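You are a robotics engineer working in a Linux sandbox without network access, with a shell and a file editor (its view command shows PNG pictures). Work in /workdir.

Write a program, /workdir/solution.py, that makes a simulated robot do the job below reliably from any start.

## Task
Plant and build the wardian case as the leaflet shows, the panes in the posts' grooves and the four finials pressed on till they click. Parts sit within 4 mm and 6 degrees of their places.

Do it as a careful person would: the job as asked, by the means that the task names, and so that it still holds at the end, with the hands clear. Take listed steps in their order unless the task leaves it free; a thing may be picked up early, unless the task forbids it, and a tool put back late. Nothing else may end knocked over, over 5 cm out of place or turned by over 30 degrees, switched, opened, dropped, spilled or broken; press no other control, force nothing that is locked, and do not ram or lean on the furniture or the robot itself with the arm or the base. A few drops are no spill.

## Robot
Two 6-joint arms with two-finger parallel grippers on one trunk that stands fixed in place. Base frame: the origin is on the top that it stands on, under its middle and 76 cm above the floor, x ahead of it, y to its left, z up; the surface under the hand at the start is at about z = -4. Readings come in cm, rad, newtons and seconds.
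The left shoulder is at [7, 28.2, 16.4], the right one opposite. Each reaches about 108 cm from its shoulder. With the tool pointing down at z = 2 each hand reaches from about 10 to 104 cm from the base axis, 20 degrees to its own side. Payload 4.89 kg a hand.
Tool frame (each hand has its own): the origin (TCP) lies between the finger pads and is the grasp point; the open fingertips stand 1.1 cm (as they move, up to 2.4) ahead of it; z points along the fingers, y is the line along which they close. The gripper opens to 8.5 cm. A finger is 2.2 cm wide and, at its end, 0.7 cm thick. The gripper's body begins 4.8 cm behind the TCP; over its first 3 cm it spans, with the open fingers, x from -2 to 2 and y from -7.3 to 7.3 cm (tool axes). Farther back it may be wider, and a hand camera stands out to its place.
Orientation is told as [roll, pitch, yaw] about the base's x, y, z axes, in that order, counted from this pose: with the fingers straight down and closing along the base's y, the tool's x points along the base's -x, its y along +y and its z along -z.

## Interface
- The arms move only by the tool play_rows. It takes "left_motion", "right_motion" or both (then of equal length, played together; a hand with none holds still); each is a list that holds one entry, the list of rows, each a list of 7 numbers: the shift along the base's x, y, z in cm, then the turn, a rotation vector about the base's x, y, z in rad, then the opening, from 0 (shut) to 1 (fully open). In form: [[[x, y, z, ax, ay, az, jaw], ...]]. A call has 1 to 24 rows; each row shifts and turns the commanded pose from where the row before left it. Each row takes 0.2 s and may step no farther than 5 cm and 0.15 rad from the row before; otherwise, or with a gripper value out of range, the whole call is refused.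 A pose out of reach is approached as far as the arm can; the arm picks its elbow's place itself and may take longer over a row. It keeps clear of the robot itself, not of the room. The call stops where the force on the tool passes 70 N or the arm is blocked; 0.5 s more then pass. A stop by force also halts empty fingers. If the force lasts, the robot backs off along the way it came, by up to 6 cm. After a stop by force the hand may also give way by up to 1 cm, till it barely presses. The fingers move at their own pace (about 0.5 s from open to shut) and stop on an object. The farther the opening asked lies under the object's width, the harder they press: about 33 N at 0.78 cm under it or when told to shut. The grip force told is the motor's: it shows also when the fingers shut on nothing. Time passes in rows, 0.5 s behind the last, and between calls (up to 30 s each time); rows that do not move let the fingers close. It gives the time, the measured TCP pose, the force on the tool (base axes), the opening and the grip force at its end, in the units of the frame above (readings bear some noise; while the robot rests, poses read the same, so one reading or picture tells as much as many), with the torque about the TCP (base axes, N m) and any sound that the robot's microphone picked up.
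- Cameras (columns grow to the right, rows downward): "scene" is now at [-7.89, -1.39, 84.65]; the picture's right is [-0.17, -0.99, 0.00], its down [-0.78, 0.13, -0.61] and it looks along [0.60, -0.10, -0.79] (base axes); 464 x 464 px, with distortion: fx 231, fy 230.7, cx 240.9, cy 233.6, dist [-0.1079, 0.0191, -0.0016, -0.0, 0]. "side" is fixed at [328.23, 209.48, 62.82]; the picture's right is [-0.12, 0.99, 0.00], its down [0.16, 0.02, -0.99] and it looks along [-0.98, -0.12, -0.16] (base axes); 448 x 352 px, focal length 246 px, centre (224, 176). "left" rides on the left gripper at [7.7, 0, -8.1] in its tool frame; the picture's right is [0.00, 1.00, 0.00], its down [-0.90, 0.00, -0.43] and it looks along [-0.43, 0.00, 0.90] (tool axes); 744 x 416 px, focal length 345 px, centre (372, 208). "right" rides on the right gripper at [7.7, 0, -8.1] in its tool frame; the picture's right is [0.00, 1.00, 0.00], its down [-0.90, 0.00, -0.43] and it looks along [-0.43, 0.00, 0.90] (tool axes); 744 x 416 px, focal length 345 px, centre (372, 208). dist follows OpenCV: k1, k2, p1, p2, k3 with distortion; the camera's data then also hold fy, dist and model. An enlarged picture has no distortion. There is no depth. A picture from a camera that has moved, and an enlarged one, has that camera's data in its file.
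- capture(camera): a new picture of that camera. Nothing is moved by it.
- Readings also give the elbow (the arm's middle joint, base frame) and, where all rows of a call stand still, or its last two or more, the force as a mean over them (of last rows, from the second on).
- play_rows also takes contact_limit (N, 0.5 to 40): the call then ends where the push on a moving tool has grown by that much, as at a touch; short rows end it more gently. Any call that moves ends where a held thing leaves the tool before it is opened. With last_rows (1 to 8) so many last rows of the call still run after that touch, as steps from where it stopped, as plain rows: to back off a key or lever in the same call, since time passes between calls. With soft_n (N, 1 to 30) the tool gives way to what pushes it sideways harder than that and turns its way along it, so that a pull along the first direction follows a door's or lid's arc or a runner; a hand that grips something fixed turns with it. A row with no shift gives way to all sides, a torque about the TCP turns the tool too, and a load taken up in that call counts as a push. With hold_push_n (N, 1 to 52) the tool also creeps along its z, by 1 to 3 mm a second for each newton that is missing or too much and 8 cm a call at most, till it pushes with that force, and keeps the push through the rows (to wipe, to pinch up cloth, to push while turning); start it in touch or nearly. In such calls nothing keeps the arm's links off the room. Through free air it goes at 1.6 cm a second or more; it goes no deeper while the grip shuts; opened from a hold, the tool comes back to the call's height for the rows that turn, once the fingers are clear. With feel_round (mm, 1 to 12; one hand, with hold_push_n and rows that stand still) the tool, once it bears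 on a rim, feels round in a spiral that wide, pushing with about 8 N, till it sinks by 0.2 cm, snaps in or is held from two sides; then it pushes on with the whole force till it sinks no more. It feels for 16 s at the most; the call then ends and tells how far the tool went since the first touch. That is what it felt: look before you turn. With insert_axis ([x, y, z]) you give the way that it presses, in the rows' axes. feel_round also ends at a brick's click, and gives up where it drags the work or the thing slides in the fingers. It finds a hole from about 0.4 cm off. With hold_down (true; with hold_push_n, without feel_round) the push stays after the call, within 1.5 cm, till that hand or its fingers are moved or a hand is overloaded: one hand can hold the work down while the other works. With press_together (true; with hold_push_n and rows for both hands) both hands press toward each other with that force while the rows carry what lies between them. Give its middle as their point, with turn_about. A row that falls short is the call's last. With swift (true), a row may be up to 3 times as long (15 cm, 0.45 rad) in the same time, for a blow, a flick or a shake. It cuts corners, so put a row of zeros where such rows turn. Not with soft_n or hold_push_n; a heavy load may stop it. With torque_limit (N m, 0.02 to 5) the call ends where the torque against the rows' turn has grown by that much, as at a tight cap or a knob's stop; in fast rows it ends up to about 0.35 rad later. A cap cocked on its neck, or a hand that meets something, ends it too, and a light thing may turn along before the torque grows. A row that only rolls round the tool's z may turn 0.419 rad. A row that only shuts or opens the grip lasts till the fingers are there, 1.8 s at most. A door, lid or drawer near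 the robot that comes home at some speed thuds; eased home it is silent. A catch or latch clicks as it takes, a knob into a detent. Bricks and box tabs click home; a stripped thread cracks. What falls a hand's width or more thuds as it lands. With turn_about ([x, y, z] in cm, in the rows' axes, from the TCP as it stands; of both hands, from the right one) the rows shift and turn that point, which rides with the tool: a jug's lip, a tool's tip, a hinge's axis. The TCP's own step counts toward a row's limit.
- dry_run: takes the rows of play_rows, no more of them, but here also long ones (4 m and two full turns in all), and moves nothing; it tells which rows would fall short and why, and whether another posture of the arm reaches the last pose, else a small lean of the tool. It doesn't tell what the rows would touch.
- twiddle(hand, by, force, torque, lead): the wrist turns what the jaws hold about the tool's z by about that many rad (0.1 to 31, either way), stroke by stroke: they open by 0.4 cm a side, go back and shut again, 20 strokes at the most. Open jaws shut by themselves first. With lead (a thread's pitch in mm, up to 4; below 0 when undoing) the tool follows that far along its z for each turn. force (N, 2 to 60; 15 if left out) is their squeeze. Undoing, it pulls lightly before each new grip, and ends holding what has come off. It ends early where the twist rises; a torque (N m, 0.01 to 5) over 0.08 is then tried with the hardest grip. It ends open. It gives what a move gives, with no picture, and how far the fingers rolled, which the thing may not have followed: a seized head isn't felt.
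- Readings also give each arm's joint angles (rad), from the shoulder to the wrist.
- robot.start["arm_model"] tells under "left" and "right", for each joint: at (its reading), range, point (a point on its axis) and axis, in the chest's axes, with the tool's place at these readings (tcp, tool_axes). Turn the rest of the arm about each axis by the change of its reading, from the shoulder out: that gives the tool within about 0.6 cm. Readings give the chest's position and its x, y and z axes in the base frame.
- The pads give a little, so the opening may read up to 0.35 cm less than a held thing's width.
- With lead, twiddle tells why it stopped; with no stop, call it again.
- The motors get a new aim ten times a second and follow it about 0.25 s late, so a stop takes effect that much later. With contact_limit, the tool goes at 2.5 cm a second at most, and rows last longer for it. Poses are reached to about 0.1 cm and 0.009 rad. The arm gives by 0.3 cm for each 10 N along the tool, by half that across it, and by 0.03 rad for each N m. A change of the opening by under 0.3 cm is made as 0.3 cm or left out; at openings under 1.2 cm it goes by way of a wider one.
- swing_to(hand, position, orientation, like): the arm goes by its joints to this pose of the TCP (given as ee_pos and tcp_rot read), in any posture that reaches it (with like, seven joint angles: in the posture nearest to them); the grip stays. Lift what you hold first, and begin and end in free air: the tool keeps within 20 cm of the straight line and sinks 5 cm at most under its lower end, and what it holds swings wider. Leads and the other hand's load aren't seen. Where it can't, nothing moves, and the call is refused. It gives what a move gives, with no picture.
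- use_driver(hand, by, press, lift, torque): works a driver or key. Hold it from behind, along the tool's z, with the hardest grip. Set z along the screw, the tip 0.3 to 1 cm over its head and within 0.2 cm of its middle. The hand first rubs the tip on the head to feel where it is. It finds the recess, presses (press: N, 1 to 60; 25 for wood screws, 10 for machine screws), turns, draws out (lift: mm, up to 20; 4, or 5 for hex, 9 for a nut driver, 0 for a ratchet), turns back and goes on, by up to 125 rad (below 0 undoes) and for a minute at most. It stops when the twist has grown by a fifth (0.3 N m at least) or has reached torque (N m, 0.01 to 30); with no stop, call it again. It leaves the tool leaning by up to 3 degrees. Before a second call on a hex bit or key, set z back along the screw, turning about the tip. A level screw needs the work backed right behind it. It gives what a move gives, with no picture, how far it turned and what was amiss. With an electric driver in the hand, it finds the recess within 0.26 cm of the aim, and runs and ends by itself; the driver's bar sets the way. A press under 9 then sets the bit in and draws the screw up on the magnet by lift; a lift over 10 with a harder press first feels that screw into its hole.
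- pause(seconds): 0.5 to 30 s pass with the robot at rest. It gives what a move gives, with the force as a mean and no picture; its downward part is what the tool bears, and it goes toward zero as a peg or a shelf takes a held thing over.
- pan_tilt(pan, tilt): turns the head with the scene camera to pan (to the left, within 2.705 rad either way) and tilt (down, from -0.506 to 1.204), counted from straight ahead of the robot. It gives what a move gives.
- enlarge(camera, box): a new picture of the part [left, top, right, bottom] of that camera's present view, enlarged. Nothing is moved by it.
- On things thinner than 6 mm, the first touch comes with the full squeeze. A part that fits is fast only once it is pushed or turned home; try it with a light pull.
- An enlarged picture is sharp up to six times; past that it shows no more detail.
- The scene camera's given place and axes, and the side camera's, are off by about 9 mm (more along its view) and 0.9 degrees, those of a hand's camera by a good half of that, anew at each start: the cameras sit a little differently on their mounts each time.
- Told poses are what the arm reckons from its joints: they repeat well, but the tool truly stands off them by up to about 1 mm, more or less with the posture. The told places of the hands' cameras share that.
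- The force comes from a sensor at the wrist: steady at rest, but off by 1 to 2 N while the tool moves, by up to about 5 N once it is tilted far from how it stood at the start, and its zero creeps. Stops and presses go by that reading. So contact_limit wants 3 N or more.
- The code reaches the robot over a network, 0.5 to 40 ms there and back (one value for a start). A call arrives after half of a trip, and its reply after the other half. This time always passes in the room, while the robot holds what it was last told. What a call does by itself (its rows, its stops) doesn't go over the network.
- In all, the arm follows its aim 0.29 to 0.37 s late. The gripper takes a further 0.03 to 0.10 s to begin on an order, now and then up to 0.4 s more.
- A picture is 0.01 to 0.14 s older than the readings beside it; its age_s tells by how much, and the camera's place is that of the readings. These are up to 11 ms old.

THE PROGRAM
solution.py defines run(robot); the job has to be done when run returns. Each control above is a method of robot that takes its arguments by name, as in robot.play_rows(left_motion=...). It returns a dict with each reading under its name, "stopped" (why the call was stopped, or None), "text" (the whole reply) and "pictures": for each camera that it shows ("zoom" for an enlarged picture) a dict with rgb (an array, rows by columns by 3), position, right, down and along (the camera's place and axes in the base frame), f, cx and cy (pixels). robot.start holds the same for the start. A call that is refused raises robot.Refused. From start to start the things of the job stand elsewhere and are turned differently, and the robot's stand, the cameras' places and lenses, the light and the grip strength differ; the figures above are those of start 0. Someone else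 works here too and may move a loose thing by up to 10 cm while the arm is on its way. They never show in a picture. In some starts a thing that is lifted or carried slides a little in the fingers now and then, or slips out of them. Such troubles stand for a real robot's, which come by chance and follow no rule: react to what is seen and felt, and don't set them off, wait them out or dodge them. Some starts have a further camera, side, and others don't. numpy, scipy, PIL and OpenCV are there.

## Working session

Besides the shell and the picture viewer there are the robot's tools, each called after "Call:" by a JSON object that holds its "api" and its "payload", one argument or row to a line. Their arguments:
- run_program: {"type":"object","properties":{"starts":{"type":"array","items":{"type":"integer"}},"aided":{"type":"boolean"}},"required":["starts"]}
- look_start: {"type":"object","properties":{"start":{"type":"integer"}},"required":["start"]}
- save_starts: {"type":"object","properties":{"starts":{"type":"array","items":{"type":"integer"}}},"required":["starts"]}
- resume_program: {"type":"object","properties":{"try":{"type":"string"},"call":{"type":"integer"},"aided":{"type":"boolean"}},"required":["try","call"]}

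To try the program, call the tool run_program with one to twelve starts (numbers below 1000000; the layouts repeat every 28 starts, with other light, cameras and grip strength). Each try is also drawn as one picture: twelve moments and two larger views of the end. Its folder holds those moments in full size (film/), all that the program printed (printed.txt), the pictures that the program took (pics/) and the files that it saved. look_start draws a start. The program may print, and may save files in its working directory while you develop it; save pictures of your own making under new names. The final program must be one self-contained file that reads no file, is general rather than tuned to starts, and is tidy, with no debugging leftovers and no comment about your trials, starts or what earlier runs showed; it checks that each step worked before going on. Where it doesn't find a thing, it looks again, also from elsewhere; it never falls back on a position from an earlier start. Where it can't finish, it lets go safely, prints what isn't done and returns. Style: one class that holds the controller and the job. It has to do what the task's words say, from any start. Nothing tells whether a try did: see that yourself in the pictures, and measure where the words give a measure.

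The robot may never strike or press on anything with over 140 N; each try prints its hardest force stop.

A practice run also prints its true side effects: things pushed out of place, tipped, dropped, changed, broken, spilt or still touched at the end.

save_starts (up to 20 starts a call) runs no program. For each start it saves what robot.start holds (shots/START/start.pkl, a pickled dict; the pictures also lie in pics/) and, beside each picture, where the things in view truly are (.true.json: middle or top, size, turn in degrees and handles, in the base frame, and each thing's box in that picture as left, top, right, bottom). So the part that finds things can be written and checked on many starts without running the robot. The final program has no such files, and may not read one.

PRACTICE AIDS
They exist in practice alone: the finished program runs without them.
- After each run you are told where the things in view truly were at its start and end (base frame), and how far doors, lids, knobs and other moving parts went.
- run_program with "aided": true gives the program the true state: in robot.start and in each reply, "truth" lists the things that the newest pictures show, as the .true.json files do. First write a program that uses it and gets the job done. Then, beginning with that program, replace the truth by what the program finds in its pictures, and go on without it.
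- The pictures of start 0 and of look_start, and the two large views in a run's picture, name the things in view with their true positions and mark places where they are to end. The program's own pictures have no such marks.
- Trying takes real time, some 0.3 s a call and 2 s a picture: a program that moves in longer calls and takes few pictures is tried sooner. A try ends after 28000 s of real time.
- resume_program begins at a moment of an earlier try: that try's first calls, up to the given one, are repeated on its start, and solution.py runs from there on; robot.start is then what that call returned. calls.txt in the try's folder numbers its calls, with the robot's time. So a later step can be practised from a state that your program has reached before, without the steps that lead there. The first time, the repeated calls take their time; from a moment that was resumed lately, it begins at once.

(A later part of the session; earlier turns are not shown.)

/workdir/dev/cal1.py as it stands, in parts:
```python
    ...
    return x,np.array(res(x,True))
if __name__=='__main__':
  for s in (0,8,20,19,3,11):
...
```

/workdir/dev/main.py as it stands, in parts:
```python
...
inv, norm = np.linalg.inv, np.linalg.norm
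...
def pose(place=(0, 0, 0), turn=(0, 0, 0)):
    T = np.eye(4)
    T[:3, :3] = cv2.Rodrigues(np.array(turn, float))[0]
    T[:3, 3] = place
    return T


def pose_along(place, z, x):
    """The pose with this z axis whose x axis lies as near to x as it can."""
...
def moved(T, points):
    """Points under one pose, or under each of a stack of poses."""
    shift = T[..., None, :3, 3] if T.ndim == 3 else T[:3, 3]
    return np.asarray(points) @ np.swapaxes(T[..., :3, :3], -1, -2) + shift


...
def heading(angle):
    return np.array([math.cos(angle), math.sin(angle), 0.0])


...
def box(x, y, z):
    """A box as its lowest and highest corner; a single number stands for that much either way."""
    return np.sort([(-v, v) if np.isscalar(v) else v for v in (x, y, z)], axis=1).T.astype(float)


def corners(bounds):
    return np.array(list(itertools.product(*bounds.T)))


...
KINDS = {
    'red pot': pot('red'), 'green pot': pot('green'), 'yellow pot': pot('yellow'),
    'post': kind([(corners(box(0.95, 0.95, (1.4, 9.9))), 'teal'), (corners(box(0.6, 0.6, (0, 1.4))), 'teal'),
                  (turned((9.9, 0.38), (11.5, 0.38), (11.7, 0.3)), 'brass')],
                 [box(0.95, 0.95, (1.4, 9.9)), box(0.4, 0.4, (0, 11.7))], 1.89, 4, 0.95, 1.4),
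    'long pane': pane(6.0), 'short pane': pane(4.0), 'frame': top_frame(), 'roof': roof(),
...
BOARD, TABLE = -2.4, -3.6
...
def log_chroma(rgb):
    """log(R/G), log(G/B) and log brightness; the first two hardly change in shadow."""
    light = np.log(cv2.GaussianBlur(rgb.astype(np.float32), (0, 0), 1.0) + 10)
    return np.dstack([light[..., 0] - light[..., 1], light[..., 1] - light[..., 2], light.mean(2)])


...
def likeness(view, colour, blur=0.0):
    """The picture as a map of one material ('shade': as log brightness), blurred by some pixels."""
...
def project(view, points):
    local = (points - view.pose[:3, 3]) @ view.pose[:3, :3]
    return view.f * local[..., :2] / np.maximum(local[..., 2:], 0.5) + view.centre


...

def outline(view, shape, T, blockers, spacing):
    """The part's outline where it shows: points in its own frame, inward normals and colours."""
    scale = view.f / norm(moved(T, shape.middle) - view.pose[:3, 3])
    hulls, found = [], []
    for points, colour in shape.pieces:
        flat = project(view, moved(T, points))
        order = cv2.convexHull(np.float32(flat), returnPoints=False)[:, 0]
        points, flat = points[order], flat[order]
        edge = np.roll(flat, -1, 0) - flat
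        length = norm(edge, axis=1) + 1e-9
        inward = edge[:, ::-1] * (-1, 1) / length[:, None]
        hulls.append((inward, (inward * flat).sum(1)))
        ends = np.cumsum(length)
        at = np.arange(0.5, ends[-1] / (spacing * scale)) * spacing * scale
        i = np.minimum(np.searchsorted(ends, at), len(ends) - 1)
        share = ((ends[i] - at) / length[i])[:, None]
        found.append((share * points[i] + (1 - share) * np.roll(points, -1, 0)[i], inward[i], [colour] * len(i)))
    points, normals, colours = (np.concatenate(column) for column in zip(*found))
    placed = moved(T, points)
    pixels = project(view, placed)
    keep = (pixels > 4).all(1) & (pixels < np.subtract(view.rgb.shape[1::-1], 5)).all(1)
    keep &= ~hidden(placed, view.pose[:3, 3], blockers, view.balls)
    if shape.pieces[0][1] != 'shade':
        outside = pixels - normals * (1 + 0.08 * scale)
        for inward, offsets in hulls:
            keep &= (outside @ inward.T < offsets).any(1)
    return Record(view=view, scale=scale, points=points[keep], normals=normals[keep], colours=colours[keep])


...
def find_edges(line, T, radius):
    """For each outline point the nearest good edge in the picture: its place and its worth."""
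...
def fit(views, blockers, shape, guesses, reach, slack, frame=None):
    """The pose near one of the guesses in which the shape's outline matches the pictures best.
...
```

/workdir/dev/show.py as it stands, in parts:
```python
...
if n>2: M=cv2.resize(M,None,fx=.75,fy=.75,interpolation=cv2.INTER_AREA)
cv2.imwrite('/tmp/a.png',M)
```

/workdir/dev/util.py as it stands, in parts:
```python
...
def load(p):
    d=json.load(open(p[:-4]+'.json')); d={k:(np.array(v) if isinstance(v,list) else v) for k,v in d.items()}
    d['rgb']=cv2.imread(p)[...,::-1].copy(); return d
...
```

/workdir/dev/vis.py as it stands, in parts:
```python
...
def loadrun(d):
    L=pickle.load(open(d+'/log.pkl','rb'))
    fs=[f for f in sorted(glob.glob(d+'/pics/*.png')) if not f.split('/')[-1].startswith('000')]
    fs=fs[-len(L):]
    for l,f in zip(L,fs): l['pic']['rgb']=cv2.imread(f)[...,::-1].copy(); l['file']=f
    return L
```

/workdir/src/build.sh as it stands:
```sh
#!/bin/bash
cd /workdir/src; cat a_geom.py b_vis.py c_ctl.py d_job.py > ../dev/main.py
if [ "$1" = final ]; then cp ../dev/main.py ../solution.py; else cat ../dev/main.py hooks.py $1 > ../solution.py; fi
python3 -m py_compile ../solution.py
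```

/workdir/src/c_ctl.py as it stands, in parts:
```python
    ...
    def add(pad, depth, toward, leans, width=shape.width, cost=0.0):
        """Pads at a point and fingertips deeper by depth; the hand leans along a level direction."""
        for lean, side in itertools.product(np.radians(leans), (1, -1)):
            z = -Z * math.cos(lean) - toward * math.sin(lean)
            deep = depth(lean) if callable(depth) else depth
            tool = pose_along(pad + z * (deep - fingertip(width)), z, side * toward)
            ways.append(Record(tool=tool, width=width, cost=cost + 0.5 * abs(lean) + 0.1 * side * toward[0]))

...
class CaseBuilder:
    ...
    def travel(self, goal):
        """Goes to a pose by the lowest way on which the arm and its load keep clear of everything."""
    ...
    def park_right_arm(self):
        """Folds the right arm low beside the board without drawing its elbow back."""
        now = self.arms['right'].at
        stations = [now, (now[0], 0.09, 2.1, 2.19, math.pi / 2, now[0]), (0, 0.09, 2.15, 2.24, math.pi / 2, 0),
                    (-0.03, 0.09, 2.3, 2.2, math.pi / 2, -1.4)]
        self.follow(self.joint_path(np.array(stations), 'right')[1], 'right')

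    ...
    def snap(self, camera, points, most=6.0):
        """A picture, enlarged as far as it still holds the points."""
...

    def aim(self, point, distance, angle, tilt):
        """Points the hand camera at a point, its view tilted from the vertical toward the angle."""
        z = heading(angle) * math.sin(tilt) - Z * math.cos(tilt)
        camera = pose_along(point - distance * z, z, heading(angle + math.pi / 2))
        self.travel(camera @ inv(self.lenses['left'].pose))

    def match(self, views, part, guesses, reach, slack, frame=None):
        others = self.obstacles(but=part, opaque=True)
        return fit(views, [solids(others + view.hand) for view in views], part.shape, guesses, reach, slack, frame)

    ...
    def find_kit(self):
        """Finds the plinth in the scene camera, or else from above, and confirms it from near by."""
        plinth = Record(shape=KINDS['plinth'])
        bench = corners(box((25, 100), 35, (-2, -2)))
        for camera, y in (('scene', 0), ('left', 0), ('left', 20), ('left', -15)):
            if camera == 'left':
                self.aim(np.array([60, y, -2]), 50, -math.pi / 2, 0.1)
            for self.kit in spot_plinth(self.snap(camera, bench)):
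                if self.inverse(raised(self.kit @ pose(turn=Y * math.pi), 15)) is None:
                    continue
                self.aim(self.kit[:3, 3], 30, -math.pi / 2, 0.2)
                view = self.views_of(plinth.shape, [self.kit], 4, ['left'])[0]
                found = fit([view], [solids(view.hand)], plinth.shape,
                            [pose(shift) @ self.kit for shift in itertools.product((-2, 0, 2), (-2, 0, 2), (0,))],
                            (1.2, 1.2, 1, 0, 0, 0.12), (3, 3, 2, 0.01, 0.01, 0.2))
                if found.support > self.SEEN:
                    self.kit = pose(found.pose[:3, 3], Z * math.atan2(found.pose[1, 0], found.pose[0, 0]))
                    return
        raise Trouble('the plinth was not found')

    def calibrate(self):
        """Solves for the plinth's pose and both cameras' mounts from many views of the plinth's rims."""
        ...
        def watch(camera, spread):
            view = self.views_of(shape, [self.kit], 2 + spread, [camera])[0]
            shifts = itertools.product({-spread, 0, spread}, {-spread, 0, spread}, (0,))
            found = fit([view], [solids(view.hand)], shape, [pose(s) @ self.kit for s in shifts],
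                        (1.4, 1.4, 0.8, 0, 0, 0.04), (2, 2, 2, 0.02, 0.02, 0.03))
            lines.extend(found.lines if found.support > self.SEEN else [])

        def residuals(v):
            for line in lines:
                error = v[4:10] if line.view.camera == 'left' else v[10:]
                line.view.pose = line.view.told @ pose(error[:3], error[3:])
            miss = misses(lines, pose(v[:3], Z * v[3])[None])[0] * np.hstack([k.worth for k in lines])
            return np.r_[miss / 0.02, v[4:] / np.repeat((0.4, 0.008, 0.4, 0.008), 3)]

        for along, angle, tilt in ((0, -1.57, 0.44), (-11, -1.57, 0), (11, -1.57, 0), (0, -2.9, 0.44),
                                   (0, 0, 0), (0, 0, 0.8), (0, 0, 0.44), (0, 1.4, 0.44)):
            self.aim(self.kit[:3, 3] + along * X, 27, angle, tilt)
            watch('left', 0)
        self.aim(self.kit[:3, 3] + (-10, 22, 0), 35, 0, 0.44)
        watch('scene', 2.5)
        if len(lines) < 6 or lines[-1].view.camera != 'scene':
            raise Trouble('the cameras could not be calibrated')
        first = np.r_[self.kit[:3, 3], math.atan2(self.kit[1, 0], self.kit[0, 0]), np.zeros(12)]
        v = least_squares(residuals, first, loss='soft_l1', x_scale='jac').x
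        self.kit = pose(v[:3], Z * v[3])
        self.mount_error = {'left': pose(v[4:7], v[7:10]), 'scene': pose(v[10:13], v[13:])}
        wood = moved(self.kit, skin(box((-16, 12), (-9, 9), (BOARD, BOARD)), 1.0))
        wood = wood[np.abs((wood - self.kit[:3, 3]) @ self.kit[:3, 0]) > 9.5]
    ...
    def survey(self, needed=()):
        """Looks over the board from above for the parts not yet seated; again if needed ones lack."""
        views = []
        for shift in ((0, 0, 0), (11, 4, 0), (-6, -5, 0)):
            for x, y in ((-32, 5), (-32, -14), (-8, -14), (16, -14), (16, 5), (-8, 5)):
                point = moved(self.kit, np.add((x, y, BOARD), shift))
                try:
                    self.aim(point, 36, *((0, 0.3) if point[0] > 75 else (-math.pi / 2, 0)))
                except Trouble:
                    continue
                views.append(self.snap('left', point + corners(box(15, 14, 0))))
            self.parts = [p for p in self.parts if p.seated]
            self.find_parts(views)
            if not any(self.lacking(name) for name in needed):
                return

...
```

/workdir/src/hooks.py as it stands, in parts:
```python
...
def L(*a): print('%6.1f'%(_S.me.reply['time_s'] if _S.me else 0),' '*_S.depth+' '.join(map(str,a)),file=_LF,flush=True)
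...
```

```bash
cd /workdir && cat runs/014_start0/log.txt | cut -c1-330; cat runs/014_start0/printed.txt | head; ls runs/014_start0 runs/014_start0/pics | head -20
```

```text
   5.0 find_kit call 1
   8.9  fit#0 plinth sup 0.93 [869] [62.    3.36 -0.9 ] yaw -0.1 tilt 0.3 err [-0.5   0.16  0.7 ] tyaw 180.0 tilt 0 0.6s
   8.9 calibrate call 4
  10.9  fit#1 plinth sup 0.88 [847] [62.    3.55 -0.91] yaw -0.1 tilt 0.3 err [-0.5   0.35  0.69] tyaw 180.0 tilt 0 0.1s
  12.8  fit#2 plinth sup 0.97 [908] [62.    3.23 -0.89] yaw -0.0 tilt 0.3 err [-0.5   0.03  0.71] tyaw 180.0 tilt 0 0.1s
  15.2  fit#3 plinth sup 0.95 [905] [62.02  3.28 -0.87] yaw -0.1 tilt 0.2 err [-0.48  0.08  0.73] tyaw 180.0 tilt 0 0.1s
  19.3  fit#4 plinth sup 0.97 [848] [62.47  3.71 -0.9 ] yaw -0.3 tilt 0.3 err [-0.03  0.51  0.7 ] tyaw 180.0 tilt 0 0.1s
  26.7  fit#5 plinth sup 0.95 [874] [62.45  2.93 -0.83] yaw -0.1 tilt 0.3 err [-0.05 -0.27  0.77] tyaw 180.0 tilt 0 0.1s
  30.2  fit#6 plinth sup 0.98 [770] [61.93  2.94 -1.07] yaw 0.0 tilt 0.3 err [-0.57 -0.26  0.53] tyaw 180.0 tilt 0 0.1s
  32.3  fit#7 plinth sup 0.96 [841] [62.12  2.95 -0.98] yaw -0.1 tilt 0.3 err [-0.38 -0.25  0.62] tyaw 180.0 tilt 0 0.1s
  36.2  fit#8 plinth sup 0.94 [847] [62.78  3.05 -0.98] yaw -0.1 tilt 0.1 err [ 0.28 -0.15  0.62] tyaw 180.0 tilt 0 0.1s
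  40.7  fit#9 plinth sup 0.95 [780] [62.85  3.14 -0.35] yaw 0.1 tilt 0.6  0.6s
  40.7 kit [62.37  3.32 -0.38] yaw 0.04 {'left': (array([ 0.34, -0.05,  0.69]), array([ 0.04,  0.08, -0.15])), 'scene': (array([0.05, 0.16, 0.66]), array([-0.54, -0.07,  0.15]))} {'left': array([0.21, 0.32, 0.  ], dtype=float32), 'scene': array([0.17, 0.28, 0.  ], dtype=float32)}
  40.7 survey call 23
  58.5  fit#10 post sup 0.28 [104] [78.31  9.12  3.06] yaw -0.8 tilt 0.1 err [-0.09  0.12 -0.04] tyaw 180.0 tilt 0 0.1s
  58.5  fit#11 post sup 0.71 [99] [84.95  9.17  3.04] yaw 0.5 tilt 0.1 err [ 0.35  0.17 -0.06] tyaw 180.0 tilt 0 0.0s
  58.5  fit#12 post sup 0.00 [] [90.67  9.14  3.07] yaw 0.0 tilt 0.0  0.0s
  58.5  fit#13 post sup 0.00 [] [96.87  9.14  3.07] yaw 0.0 tilt 0.0  0.0s
  58.5  fit#14 long pane sup 0.00 [] [94.18 -7.16  1.42] yaw 0.0 tilt 0.0  0.0s
  58.5  fit#15 long pane sup 0.00 [] [94.18  0.84  1.42] yaw 0.0 tilt 0.0  0.0s
  58.5  fit#16 short pane sup 0.87 [263] [80.21 -7.16  1.41] yaw 0.3 tilt 0.2 err [-0.09  0.14  0.01] tyaw 180.0 tilt 0 0.0s
  58.5  fit#17 short pane sup 0.74 [255] [80.2   0.83  1.4 ] yaw 0.1 tilt 0.1 err [-0.1   0.13  0.  ] tyaw 180.0 tilt 0 0.0s
  58.5  fit#18 frame sup 0.00 [] [ 62.39 -12.48  -1.18] yaw 0.0 tilt 0.0  0.0s
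  58.5  fit#19 frame sup 0.10 [812, 552, 229] [29.63 -3.06 -2.14] yaw 13.9 tilt 0.8 err [-32.87   9.54  -0.94] tyaw 180.0 tilt 0 1.6s
  58.5  fit#20 frame sup 0.12 [839, 353, 488] [35.17 -5.01 -2.25] yaw 103.9 tilt 0.3 err [-27.33   7.59  -1.05] tyaw 180.0 tilt 0 1.7s
  58.5  fit#21 frame sup 0.02 [428] [22.68  9.29 -3.58] yaw -1.3 tilt 0.0 err [-39.82  21.89  -2.38] tyaw 180.0 tilt 0 1.0s
  58.5  fit#22 frame sup 0.11 [862, 517, 226] [30.87 -4.   -2.26] yaw 13.8 tilt 0.3 err [-31.63   8.6   -1.06] tyaw 180.0 tilt 0 1.6s
  58.5  fit#23 frame sup 0.13 [905] [35.45 -6.08 -2.39] yaw 103.9 tilt 0.0 err [-27.05   6.52  -1.19] tyaw 180.0 tilt 0 0.8s
  58.5  fit#24 frame sup 0.12 [802, 530, 518] [36.65 -2.7  -1.95] yaw 14.3 tilt 1.4 err [-25.85   9.9   -0.75] tyaw 180.0 tilt 0 1.7s
  58.5  fit#25 frame sup 0.46 [284] [ 64.45 -11.04  -2.32] yaw 90.0 tilt 0.3 err [ 1.95  1.56 -1.12] tyaw 180.0 tilt 0 0.5s
  58.5  fit#26 frame sup 0.06 [709] [83.27  4.99 -2.38] yaw 179.9 tilt 0.0 err [20.77 17.59 -1.18] tyaw 180.0 tilt 0 0.7s
  58.5  fit#27 frame sup 0.03 [750] [81.61  4.49 -2.38] yaw 79.3 tilt 0.0 err [19.11 17.09 -1.18] tyaw 180.0 tilt 0 0.7s
  58.5  fit#28 frame sup 0.07 [593, 635, 438] [34.34 -1.66 -2.34] yaw 104.0 tilt 0.1 err [-28.16  10.94  -1.14] tyaw 180.0 tilt 0 1.6s
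  58.5  fit#29 frame sup 0.01 [789, 523] [78.03 11.93 -2.38] yaw 14.3 tilt 0.0 err [15.53 24.53 -1.18] tyaw 180.0 tilt 0 1.2s
  58.5  fit#30 frame sup 0.12 [878, 509, 213] [29.94 -4.23 -2.25] yaw 13.7 tilt 0.4 err [-32.56   8.37  -1.05] tyaw 180.0 tilt 0 1.5s
  58.5  fit#31 roof sup 0.34 [550, 907] [33.28 -3.91  0.46] yaw 102.8 tilt 0.3 err [-0.22  0.19  0.06] tyaw -76.0 tilt 0 1.7s
  58.5  fit#32 roof sup 0.44 [909, 340, 545] [33.4  -3.93  0.53] yaw 104.7 tilt 1.1 err [-0.1   0.17  0.13] tyaw -76.0 tilt 0 2.2s
  58.5  fit#33 roof sup 0.04 [675] [23.94  9.75 -0.79] yaw 132.7 tilt 0.1 err [-9.56 13.85 -1.19] tyaw -76.0 tilt 0 1.6s
  58.5  fit#34 roof sup 0.45 [912, 546, 337] [33.36 -3.95  0.54] yaw 104.4 tilt 1.2 err [-0.14  0.15  0.14] tyaw -76.0 tilt 0 2.0s
  58.5  fit#35 roof sup 0.15 [908] [33.91 -5.64  0.38] yaw 104.7 tilt 0.2 err [ 0.41 -1.54 -0.02] tyaw -76.0 tilt 0 1.0s
  58.5  fit#36 roof sup 0.45 [908, 339, 546] [33.38 -3.93  0.53] yaw 104.6 tilt 1.2 err [-0.12  0.17  0.13] tyaw -76.0 tilt 0 2.0s
  58.5  fit#37 roof sup 0.15 [321] [63.84 -5.1   0.42] yaw 0.1 tilt 0.0 err [30.34 -1.    0.02] tyaw -76.0 tilt 0 0.6s
  58.5  fit#38 roof sup 0.03 [787] [80.64 12.12  0.41] yaw 2.8 tilt 0.0 err [47.14 16.22  0.01] tyaw -76.0 tilt 0 0.9s
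  58.5  fit#39 roof sup 0.04 [713] [81.02  6.43  0.42] yaw -2.3 tilt 0.0 err [47.52 10.53  0.02] tyaw -76.0 tilt 0 0.9s
  58.5  fit#40 roof sup 0.19 [811, 877, 491] [34.83 -1.51  0.32] yaw 14.2 tilt 1.2 err [ 1.33  2.59 -0.08] tyaw -76.0 tilt 0 2.4s
  58.5  fit#41 roof sup 0.01 [847, 566] [78.03  7.76  0.41] yaw 30.5 tilt 0.1 err [44.53 11.86  0.01] tyaw -76.0 tilt 0 1.7s
  58.5  fit#42 roof sup 0.44 [911, 546, 337] [33.36 -3.95  0.53] yaw 104.3 tilt 1.2 err [-0.14  0.15  0.13] tyaw -76.0 tilt 0 2.0s
  58.5  fit#43 red pot sup 0.70 [126] [20.26  3.98 -0.97] yaw -10.1 tilt 0.5 err [-0.14  0.08  0.03] tyaw 92.0 tilt 0 0.2s
  58.5  fit#44 red pot sup 0.59 [127, 36] [20.24  3.97 -1.01] yaw 15.5 tilt 0.5 err [-0.16  0.07 -0.01] tyaw 92.0 tilt 0 0.2s
  58.5  fit#45 green pot sup 0.69 [118] [19.2  11.36 -2.55] yaw -175.5 tilt 89.7 err [ 0.    0.06 -0.05] tyaw 94.0 tilt 90 0.2s
  58.5  fit#46 yellow pot sup 0.44 [133, 130] [42.07 16.02 -0.67] yaw -0.3 tilt 0.4 err [-0.13  0.12  0.23] tyaw 42.0 tilt 0 0.3s
  58.5  fit#47 yellow pot sup 0.10 [121, 134] [40.71 17.01 -2.52] yaw 3.1 tilt 89.9 err [-1.49  1.11 -1.62] tyaw 42.0 tilt 0 0.6s
  58.5  fit#48 yellow pot sup 0.13 [145] [ 51.1  -10.6   -1.24] yaw -18.2 tilt 90.0 err [  8.9  -26.5   -0.34] tyaw 42.0 tilt 0 0.2s
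  58.5  fit#49 yellow pot sup 0.42 [133, 130] [42.07 16.02 -0.71] yaw 7.0 tilt 0.4 err [-0.13  0.12  0.19] tyaw 42.0 tilt 0 0.3s
  58.5  fit#50 yellow pot sup 0.08 [114] [52.54 18.55 -2.44] yaw 145.6 tilt 90.0 err [10.34  2.65 -1.54] tyaw 42.0 tilt 0 0.2s
  58.5  fit#51 post sup 0.22 [233, 94, 45] [30.74 -6.48 -1.79] yaw 104.2 tilt 90.1 err [-47.66 -15.48  -4.89] tyaw 180.0 tilt 0 0.5s
  58.5  fit#52 post sup 0.15 [237, 92] [34.59 -6.63 -1.83] yaw 56.8 tilt 90.0 err [-43.81 -15.63  -4.93] tyaw 180.0 tilt 0 0.4s
  58.5  fit#53 post sup 0.20 [189, 188, 77] [29.5  -1.55 -1.78] yaw -75.9 tilt 90.0 err [-48.9  -10.55  -4.88] tyaw 180.0 tilt 0 0.5s
  58.5  fit#54 post sup 0.23 [230] [32.67 -9.58 -1.83] yaw 56.9 tilt 90.0 err [-45.73 -18.58  -4.93] tyaw 180.0 tilt 0 0.2s
  58.5  fit#55 post sup 0.15 [234, 94] [32.83 -6.38 -1.83] yaw 56.6 tilt 90.0 err [-45.57 -15.38  -4.93] tyaw 180.0 tilt 0 0.4s
  58.5  fit#56 post sup 0.67 [182] [ 69.06 -11.62  -1.86] yaw 90.1 tilt 89.9 err [ -9.34 -20.62  -4.96] tyaw 180.0 tilt 0 0.2s
  58.5  fit#57 post sup 0.55 [88] [88.31  9.48 -1.83] yaw -176.6 tilt 90.0 err [-2.49  0.48 -4.93] tyaw 180.0 tilt 0 0.2s
  58.5  fit#58 post sup 0.65 [88] [87.65  9.09 -1.82] yaw 178.8 tilt 90.0 err [ 3.05  0.09 -4.92] tyaw 180.0 tilt 0 0.2s
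  58.5  fit#59 post sup 0.16 [159, 233, 95] [36.23 -2.65 -1.83] yaw 105.1 tilt 89.9 err [-42.17 -11.65  -4.93] tyaw 180.0 tilt 0 0.5s
  58.5  fit#60 post sup 0.14 [148, 9] [84.18 10.09 -1.83] yaw 165.8 tilt 90.0 err [-0.42  1.09 -4.93] tyaw 180.0 tilt 0 0.3s
  58.5  fit#61 post sup 0.17 [167, 219, 97] [29.19 -0.25 -1.77] yaw -76.2 tilt 90.0 err [-49.21  -9.25  -4.87] tyaw 180.0 tilt 0 0.4s
  58.5  fit#62 finial sup 0.00 [] [ 9.28  8.32 -2.63] yaw 0.0 tilt 0.0 err [-27.92  -6.68   0.57] tyaw -110.0 tilt 90 0.0s
  58.5  fit#63 finial sup 0.00 [] [14.18 11.68 -2.63] yaw 0.0 tilt 0.0 err [-23.02  -3.32   0.57] tyaw -110.0 tilt 90 0.0s
  58.5  fit#64 finial sup 0.26 [73, 72] [42.59 16.24 -3.12] yaw 97.8 tilt 90.0 err [5.39 1.24 0.08] tyaw -110.0 tilt 90 0.1s
  58.5  fit#65 finial sup 0.82 [68, 77] [37.07 15.09 -3.07] yaw -109.3 tilt 90.1 err [-0.13  0.09  0.13] tyaw -110.0 tilt 90 0.2s
  58.5  fit#66 finial sup 0.83 [68, 56] [54.91 16.74 -3.08] yaw -124.5 tilt 90.1 err [-0.19  0.14  0.12] tyaw -123.0 tilt 90 0.1s
  58.5  fit#67 finial sup 0.17 [55, 15] [33.83 -5.79 -1.43] yaw -0.1 tilt 0.0 err [-18.17   3.91   0.67] tyaw 81.0 tilt 90 0.1s
  58.5  fit#68 finial sup 0.00 [] [ 10.12 -10.62  -2.63] yaw 0.0 tilt 0.0 err [-41.88  -0.92  -0.53] tyaw 81.0 tilt 90 0.0s
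  58.5  fit#69 finial sup 0.80 [82] [51.92 -9.54 -2.07] yaw -9.0 tilt 90.0 err [-0.08  0.16  0.03] tyaw 81.0 tilt 90 0.1s
  58.5  fit#70 finial sup 0.13 [68, 70] [34.4  -2.79 -2.03] yaw 41.0 tilt 90.0 err [ -2.8  -17.79   1.17] tyaw -110.0 tilt 90 0.1s
  58.5  fit#71 finial sup 0.56 [57] [82.81  9.33 -1.43] yaw 9.7 tilt 0.0 err [21.71 -5.67  1.77] tyaw -31.0 tilt 90 0.1s
  58.5  fit#72 finial sup 0.83 [68, 56] [54.91 16.74 -3.08] yaw -124.5 tilt 90.1 err [-0.19  0.14  0.12] tyaw -123.0 tilt 90 0.1s
  58.5  fit#73 finial sup 0.52 [68] [60.92 15.21 -3.23] yaw -32.4 tilt 90.0 err [-0.18  0.21 -0.03] tyaw -31.0 tilt 90 0.1s
  58.5  fit#74 finial sup 0.00 [] [30.57 -4.92 -1.43] yaw 0.0 tilt 0.0 err [ -6.63 -19.92   1.77] tyaw -110.0 tilt 90 0.1s
  58.5 parts [('red pot', [20.2, 4.0, -2.0]), ('green pot', [20.6, 11.5, -2.6]), ('finial', [54.7, 16.5, -3.1]), ('finial', [37.0, 14.8, -3.1]), ('finial', [52.2, -9.6, -2.1]), ('finial', [82.8, 9.3, -1.1])] lacking {'yellow pot': 1, 'post': 3, 'long pane': 2, 'roof': 1}
  58.5 cpu 45.736109506
runs/014_start0:
calls.txt
film
film.png
log.pkl
log.txt
pics
printed.txt
solution.py

runs/014_start0/pics:
000_left.json
000_left.png
000_right.json
000_right.png
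000_scene.json
000_scene.png
000_side.json
000_side.png
002_zoom.json
```

```bash
cd /workdir && cat > dev/off.py <<'E'
import sys,glob,pickle,cv2,numpy as np
sys.path.insert(0,'/workdir/dev')
import main
from main import *
np.set_printoptions(precision=2,suppress=True,linewidth=200)
class Run:
    def __init__(s,name):
        s.dir='/workdir/runs/'+name; s.log=pickle.load(open(s.dir+'/log.pkl','rb'))
        s.files=sorted(glob.glob(s.dir+'/pics/*_zoom.png'),key=lambda f:int(f.split('/')[-1].split('_')[0])); s.cache={}; s.fits=s.log['fits']; s.kit=s.log['kit']
    def view(s,i):
        if i not in s.cache:
            v=Record(**s.log['views'][i]); v.id=i; v.rgb=cv2.imread(s.files[i])[...,::-1].copy(); v.maps={}
            v.soft=cv2.GaussianBlur(v.rgb.astype(np.float32),(0,0),0.8); v.chroma=log_chroma(v.rgb)-v.ref; s.cache[i]=v
        return s.cache[i]
    def refit(s,i,**k):
        f=dict(s.fits[i]); f.update(k)
        return fit([s.view(j) for j in f['views']],[Record(**b) for b in f['blockers']],KINDS[f['name']],f['guesses'],f['reach'],f['slack'],f['frame'])
def crop(v,shape,T,line=None,size=420,plain=False,colour=None,margin=0.8):
    p=project(v,moved(T,shape.corners)); sc=v.f/norm(moved(T,shape.middle)-v.pose[:3,3])
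    c=(p.min(0)+p.max(0))/2; h=(p.max(0)-p.min(0)).max()/2+margin*sc; k=size/(2*h)
    M=np.array([[k,0,size/2-k*c[0]],[0,k,size/2-k*c[1]]])
    src=v.rgb[...,::-1] if not colour else np.uint8(255*likeness(v,colour))[...,None].repeat(3,2)
    im=cv2.warpAffine(np.ascontiguousarray(src),M,(size,size),flags=cv2.INTER_CUBIC)
    if line is not None and not plain:
        q=project(v,moved(T,line.points))
        miss=np.abs(((q-line.edges)*line.normals).sum(1))/line.scale
        for a,e,w,m in zip(q,line.edges,line.worth,miss):
            cv2.circle(im,tuple(np.int32((a*k+M[:,2])*8)),9,(0,255,0) if w>0.5 and m<0.09 else (0,0,255),-1,cv2.LINE_AA,3)
    cv2.putText(im,'v%d %s %.0fpx/cm'%(v.id,v.camera,sc),(3,14),0,0.45,(0,255,255),1)
    return im
def montage(ims,cols,out='/tmp/a.png'):
    h=max(i.shape[0] for i in ims); w=max(i.shape[1] for i in ims); rows=-(-len(ims)//cols); M=np.zeros((rows*h,cols*w,3),np.uint8)
    for k,i in enumerate(ims): M[k//cols*h:k//cols*h+i.shape[0],k%cols*w:k%cols*w+i.shape[1]]=i
    cv2.imwrite(out,M)
def overlay(R,i,size=400,logged=False,mode=''):
    f=R.fits[i]; shape=KINDS[f['name']]; r=R.refit(i) if not logged else None; T=f['pose'] if logged else r.pose; ims=[]
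    for j,b in zip(f['views'],f['blockers']):
        v=R.view(j); k=outline(v,shape,T,Record(**b),0.12); k=find_edges(k,T,0.12) if len(k.points) else None
        im=crop(v,shape,T,k,size); cv2.putText(im,'#%d %s %.2f'%(i,f['name'],f['support'] if logged else r.support),(3,30),0,0.45,(0,255,255),1); ims.append(im)
        if 'p' in mode: ims.append(crop(v,shape,T,None,size))
        if 'c' in mode: ims.append(crop(v,shape,T,k,size,colour=shape.pieces[0][1]))
    return ims
if __name__=='__main__':
    # off.py RUN cols size mode fitids...   (vN = whole view; mode l logged, p plain too, c colour map too)
    R=Run(sys.argv[1]); cols,size,mode=int(sys.argv[2]),int(sys.argv[3]),sys.argv[4]; ims=[]
    for a in sys.argv[5:]:
        if a[0]=='v':
            im=R.view(int(a[1:])).rgb[...,::-1].copy(); im=cv2.resize(im,None,fx=size/im.shape[1],fy=size/im.shape[1],interpolation=cv2.INTER_AREA); cv2.putText(im,a,(3,14),0,0.5,(0,255,255),1); ims.append(im)
        else: ims+=overlay(R,int(a),size,'l' in mode,mode)
    montage(ims,cols)
E
python3 dev/off.py 014_start0 2 744 - v11 v12 v13 v14 v15 v16; python3 -c "
import pickle;l=pickle.load(open('runs/014_start0/log.pkl','rb'));print(len(l['views']),[round(v['f']) for v in l['views']])"
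```

```text
15 [558, 618, 722, 676, 678, 526, 548, 664, 584, 630, 1371, 521, 521, 502, 517]Traceback (most recent call last):
  File "/workdir/dev/off.py", line 48, in <module>
    im=R.view(int(a[1:])).rgb[...,::-1].copy(); im=cv2.resize(im,None,fx=size/im.shape[1],fy=size/im.shape[1],interpolation=cv2.INTER_AREA); cv2.putText(im,a,(3,14),0,0.5,(0,255,255),1); ims.append(im)
       ~~~~~~^^^^^^^^^^^^
  File "/workdir/dev/off.py", line 12, in view
    v=Record(**s.log['views'][i]); v.id=i; v.rgb=cv2.imread(s.files[i])[...,::-1].copy(); v.maps={}
               ~~~~~~~~~~~~~~^^^
IndexError: list index out of range
```

View /tmp/a.png

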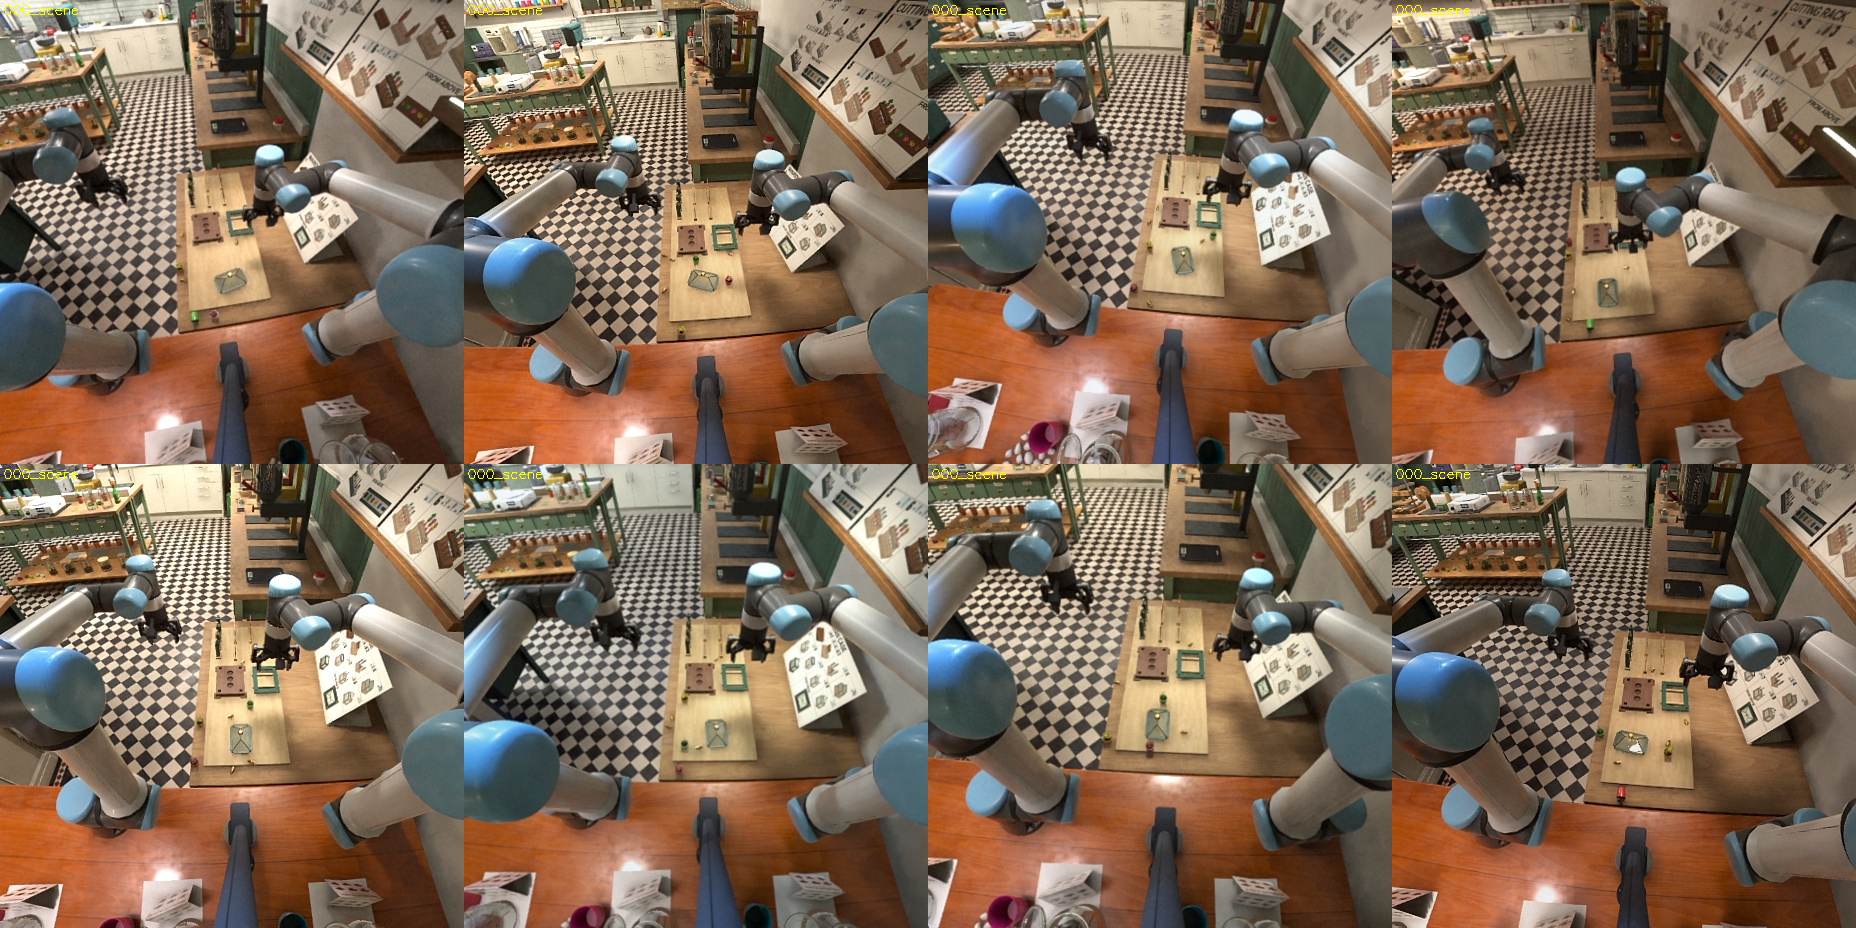

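```bash
cd /workdir && python3 dev/off.py 014_start0 2 744 - v11 v12 v13 v14; tail -12 runs/014_start0/calls.txt | cut -c1-200
```

```text
21 36.2 s enlarge
22 40.7 s play_rows
23 40.7 s enlarge
24 45.9 s play_rows
25 45.9 s enlarge
26 48.0 s play_rows
27 48.0 s enlarge
28 53.9 s play_rows
29 55.2 s play_rows
30 55.2 s enlarge
31 58.5 s play_rows
32 58.6 s enlarge
```

View /tmp/a.png

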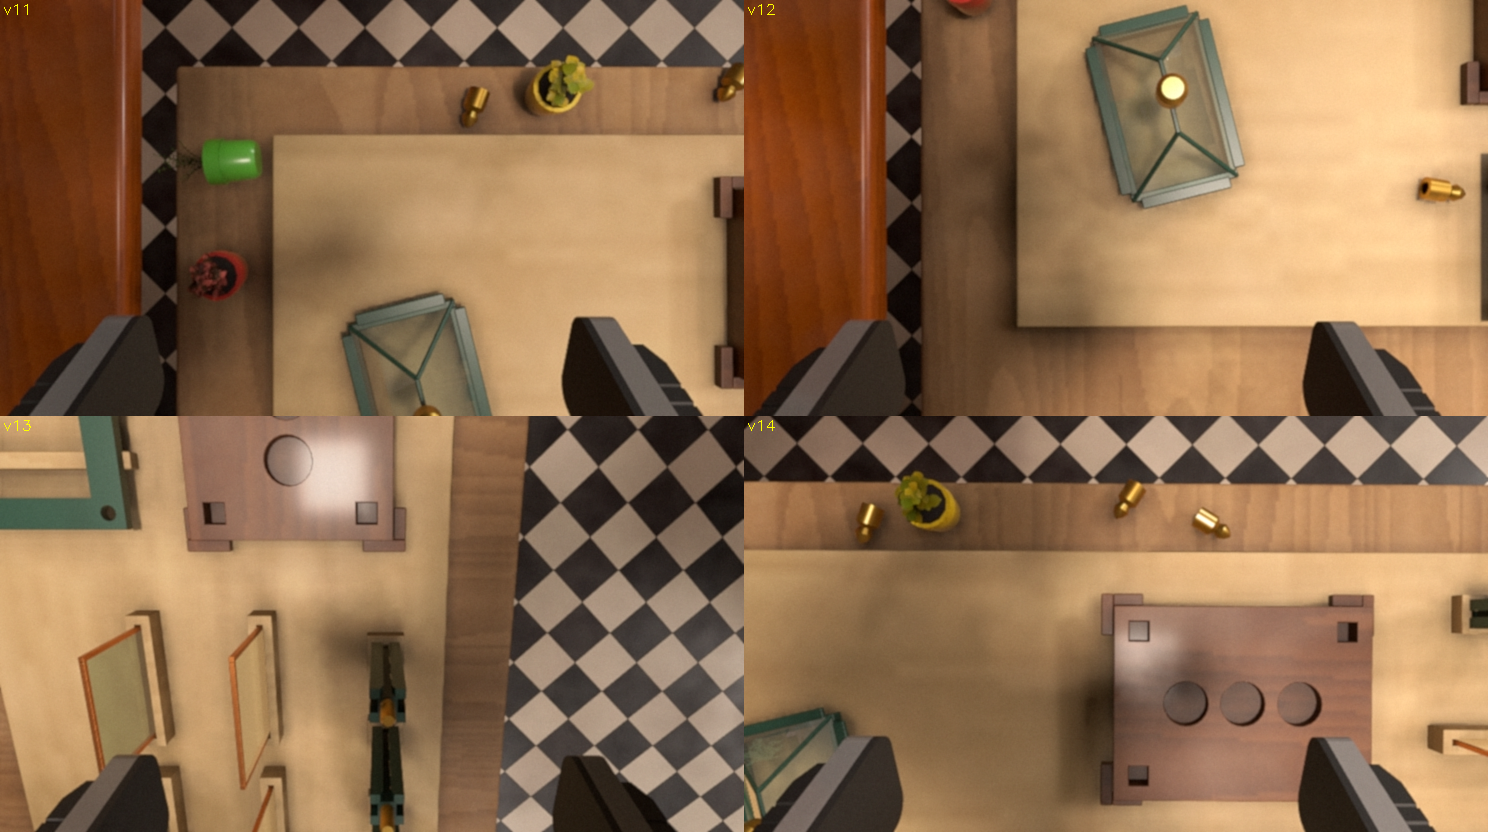

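```bash
cd /workdir && python3 dev/off.py 014_start0 4 440 c 34 46 43 73
```

```text
(no output)
```

View /tmp/a.png

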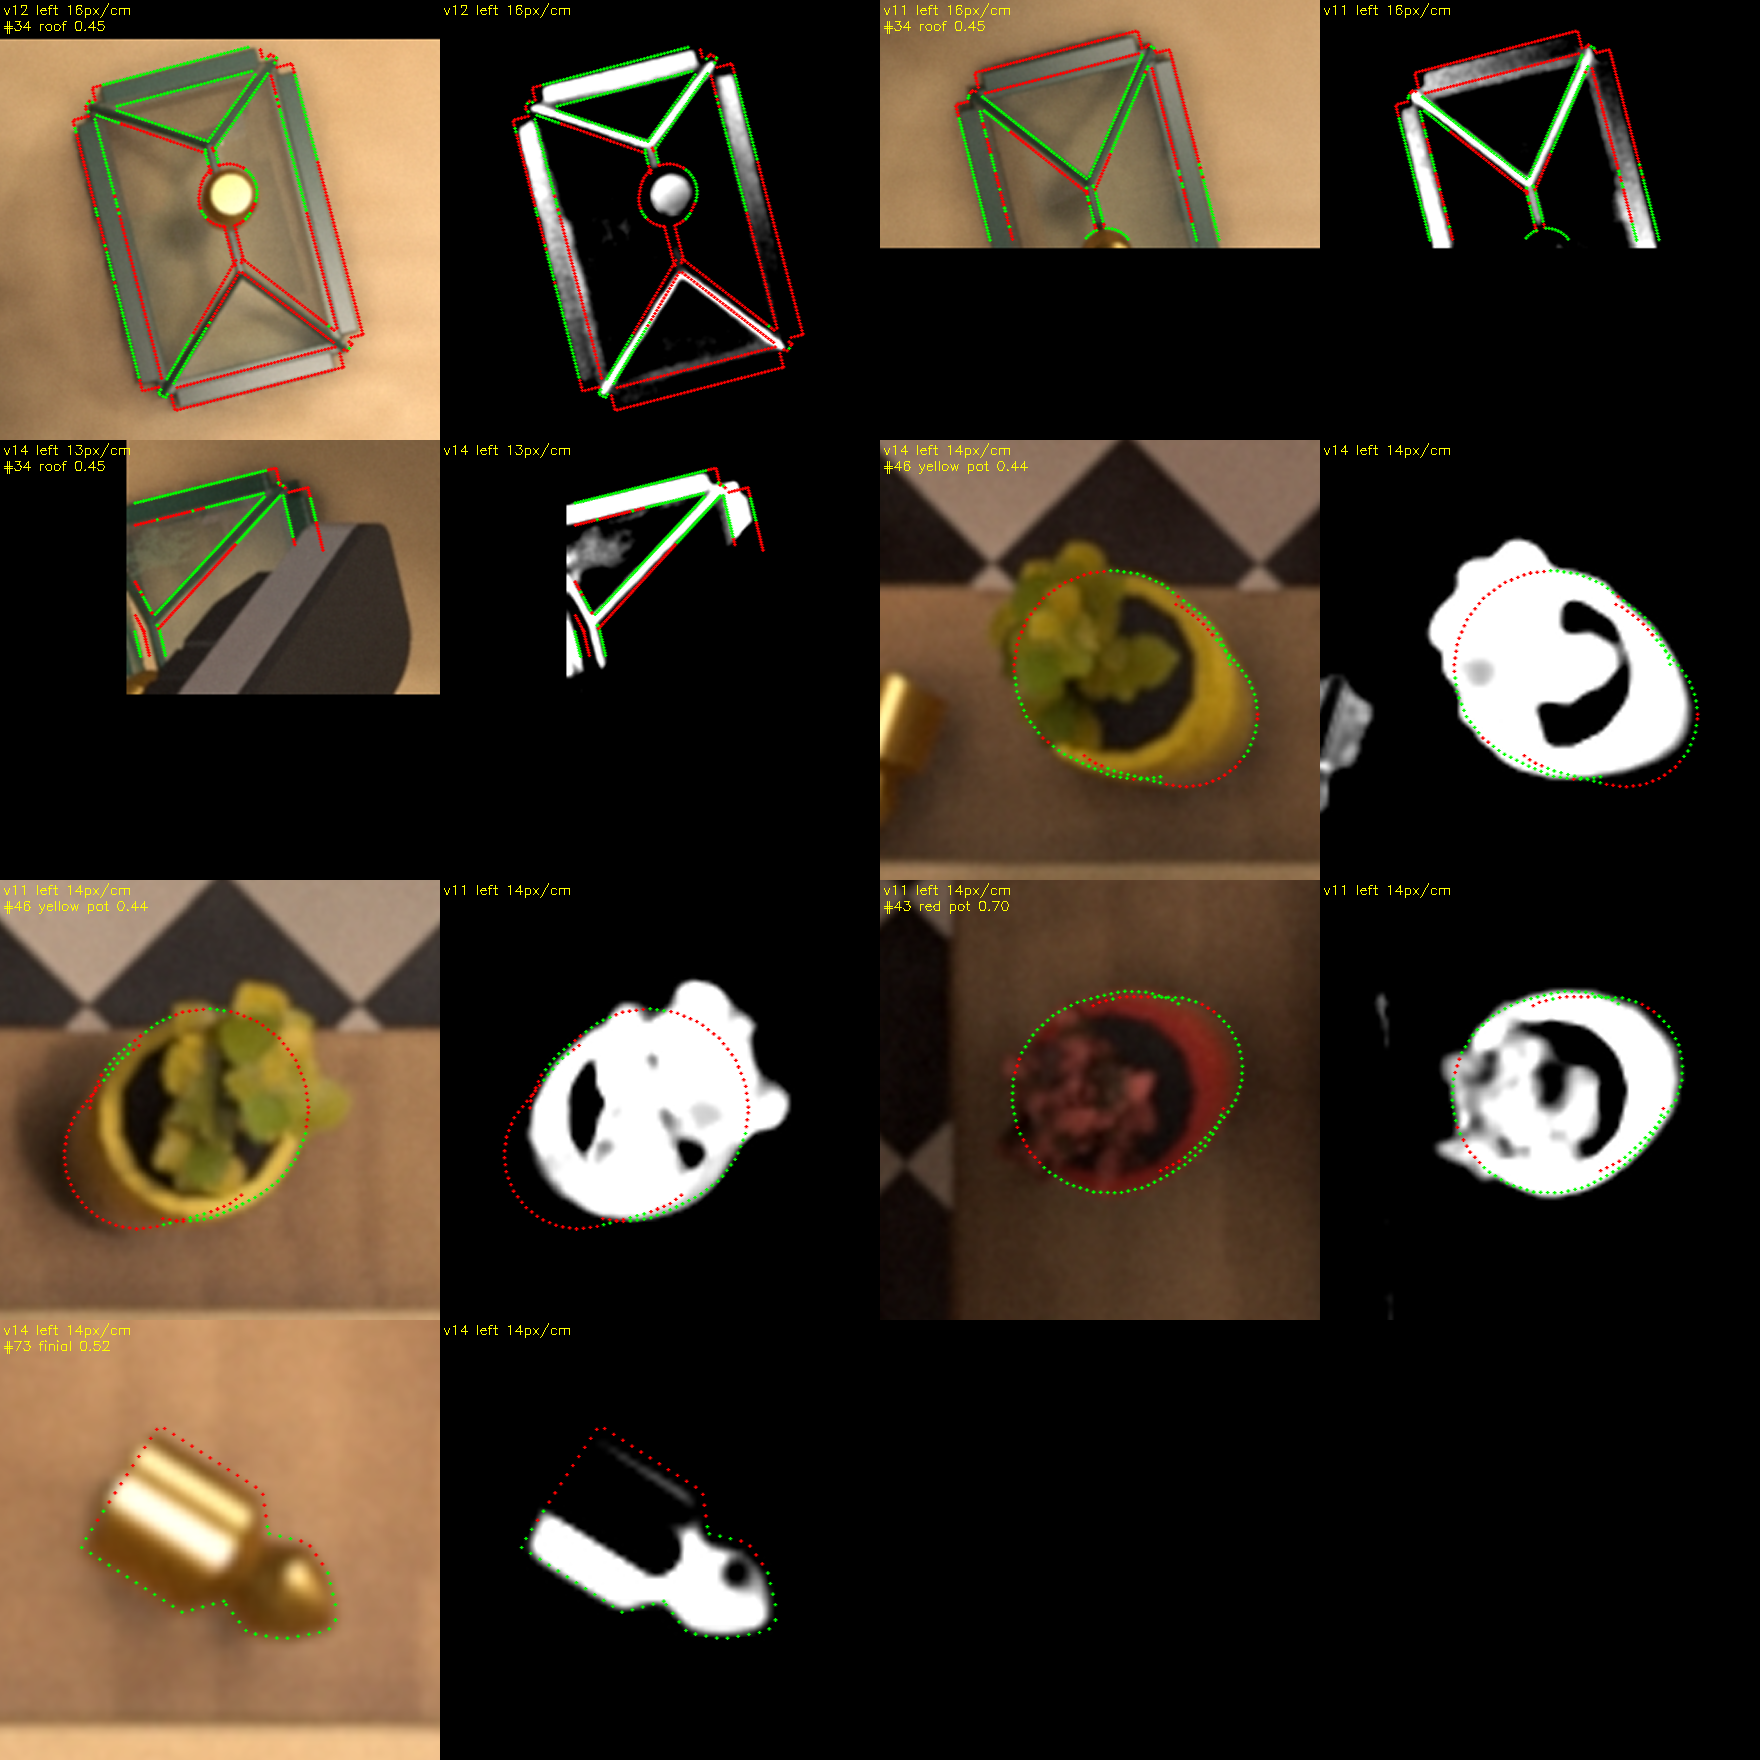

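```bash
cd /workdir && python3 - <<'E'
s=open('src/c_ctl.py').read()
a=s.index('    def aim('); b=s.index('    def match(')
s=s[:a]+'''    def aim(self, point, eye, angle=0.0):
        """Points the hand camera at a point from the offset eye, the picture's right toward the angle."""
        camera = pose_along(np.add(point, eye), -np.array(eye) / norm(eye), heading(angle))
        self.travel(camera @ inv(self.lenses['left'].pose))

'''+s[b:]
s=s.replace("self.aim(np.array([60, y, -2]), 50, -math.pi / 2, 0.1)","self.aim((60, y, -2), (0, 8, 50))")
s=s.replace("self.aim(self.kit[:3, 3], 30, -math.pi / 2, 0.2)","self.aim(self.kit[:3, 3], (0, 6, 30))")
s=s.replace('''        for along, angle, tilt in ((0, -1.57, 0.44), (-11, -1.57, 0), (11, -1.57, 0), (0, -2.9, 0.44),
                                   (0, 0, 0), (0, 0, 0.8), (0, 0, 0.44), (0, 1.4, 0.44)):
            self.aim(self.kit[:3, 3] + along * X, 27, angle, tilt)
            watch('left', 0)
        self.aim(self.kit[:3, 3] + (-10, 22, 0), 35, 0, 0.44)
''','''        for along, eye, angle in ((0, (0, 11, 24), 0), (-11, (0, 0, 27), 0), (11, (0, 0, 27), 0),
                                  (0, (11, 3, 24), -1.3), (0, (0, 0, 27), 1.57), (0, (-19, 0, 19), 1.57),
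                                  (0, (-11, 0, 24), 1.57), (0, (-2, -11, 24), 3.0)):
            self.aim(self.kit[:3, 3] + along * X, eye, angle)
            watch('left', 0)
        self.aim(self.kit[:3, 3] + (-10, 22, 0), (-15, 0, 32), 1.57)
''')
a=s.index('        for shift in ((0, 0, 0), (11'); b=s.index("            self.parts = [p for p in self.parts if p.seated]")
s=s[:a]+'''        for shift in ((0, 0, 0), (13, -7, 0), (-7, 6, 0)):
            for x, y, eye in ((-29, 5, (0, 0, 36)), (-29, -14, (0, 12, 34)), (-3, -14, (0, 12, 34)),
                              (24, -10, (-14, 14, 30)), (24, 5, (-14, 14, 30)), (-3, 5, (0, 0, 36))):
                point = moved(self.kit, np.add((x, y, BOARD), shift))
                try:
                    self.aim(point - 4 * Y, eye)
                except Trouble:
                    continue
                views.append(self.snap('left', point + corners(box(20, 13, 0))))
'''+s[b:]
open('src/c_ctl.py','w').write(s)
E
cat > src/x_models.py <<'E'
def _b(self):
    self.park_right_arm(); self.find_kit(); self.calibrate(); self.survey()
    tr=[t for v in _S.views for t in v['truth']]
    P=[]
    for n,r in (('roof',8),('nerve',4),('fern',4),('pep',4),('finial',2.5)):
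        t=[t for t in tr if n in t['name']][0]; P.append((np.array(t['centre']),r))
    P+=[(moved(self.kit,p),r) for p,r in (((15.9,5.8,3),7),((17.8,-2.5,1),7),((0,-15.8,-1),9),((7,5,-1),4))]
    for c,r in P:
        for eye,ang in (((0,2,24),0),((0,20,13),0),((-20,2,14),1.5)):
            try: self.aim(c,eye,ang); self.snap('left',c+corners(box(r*.8,r*.8,r*.7))); L('view',len(_S.views)-1,c,eye)
            except Trouble as e: L(e)
CaseBuilder.build=_b
E
src/build.sh x_models.py
```

```text
(no output)
```

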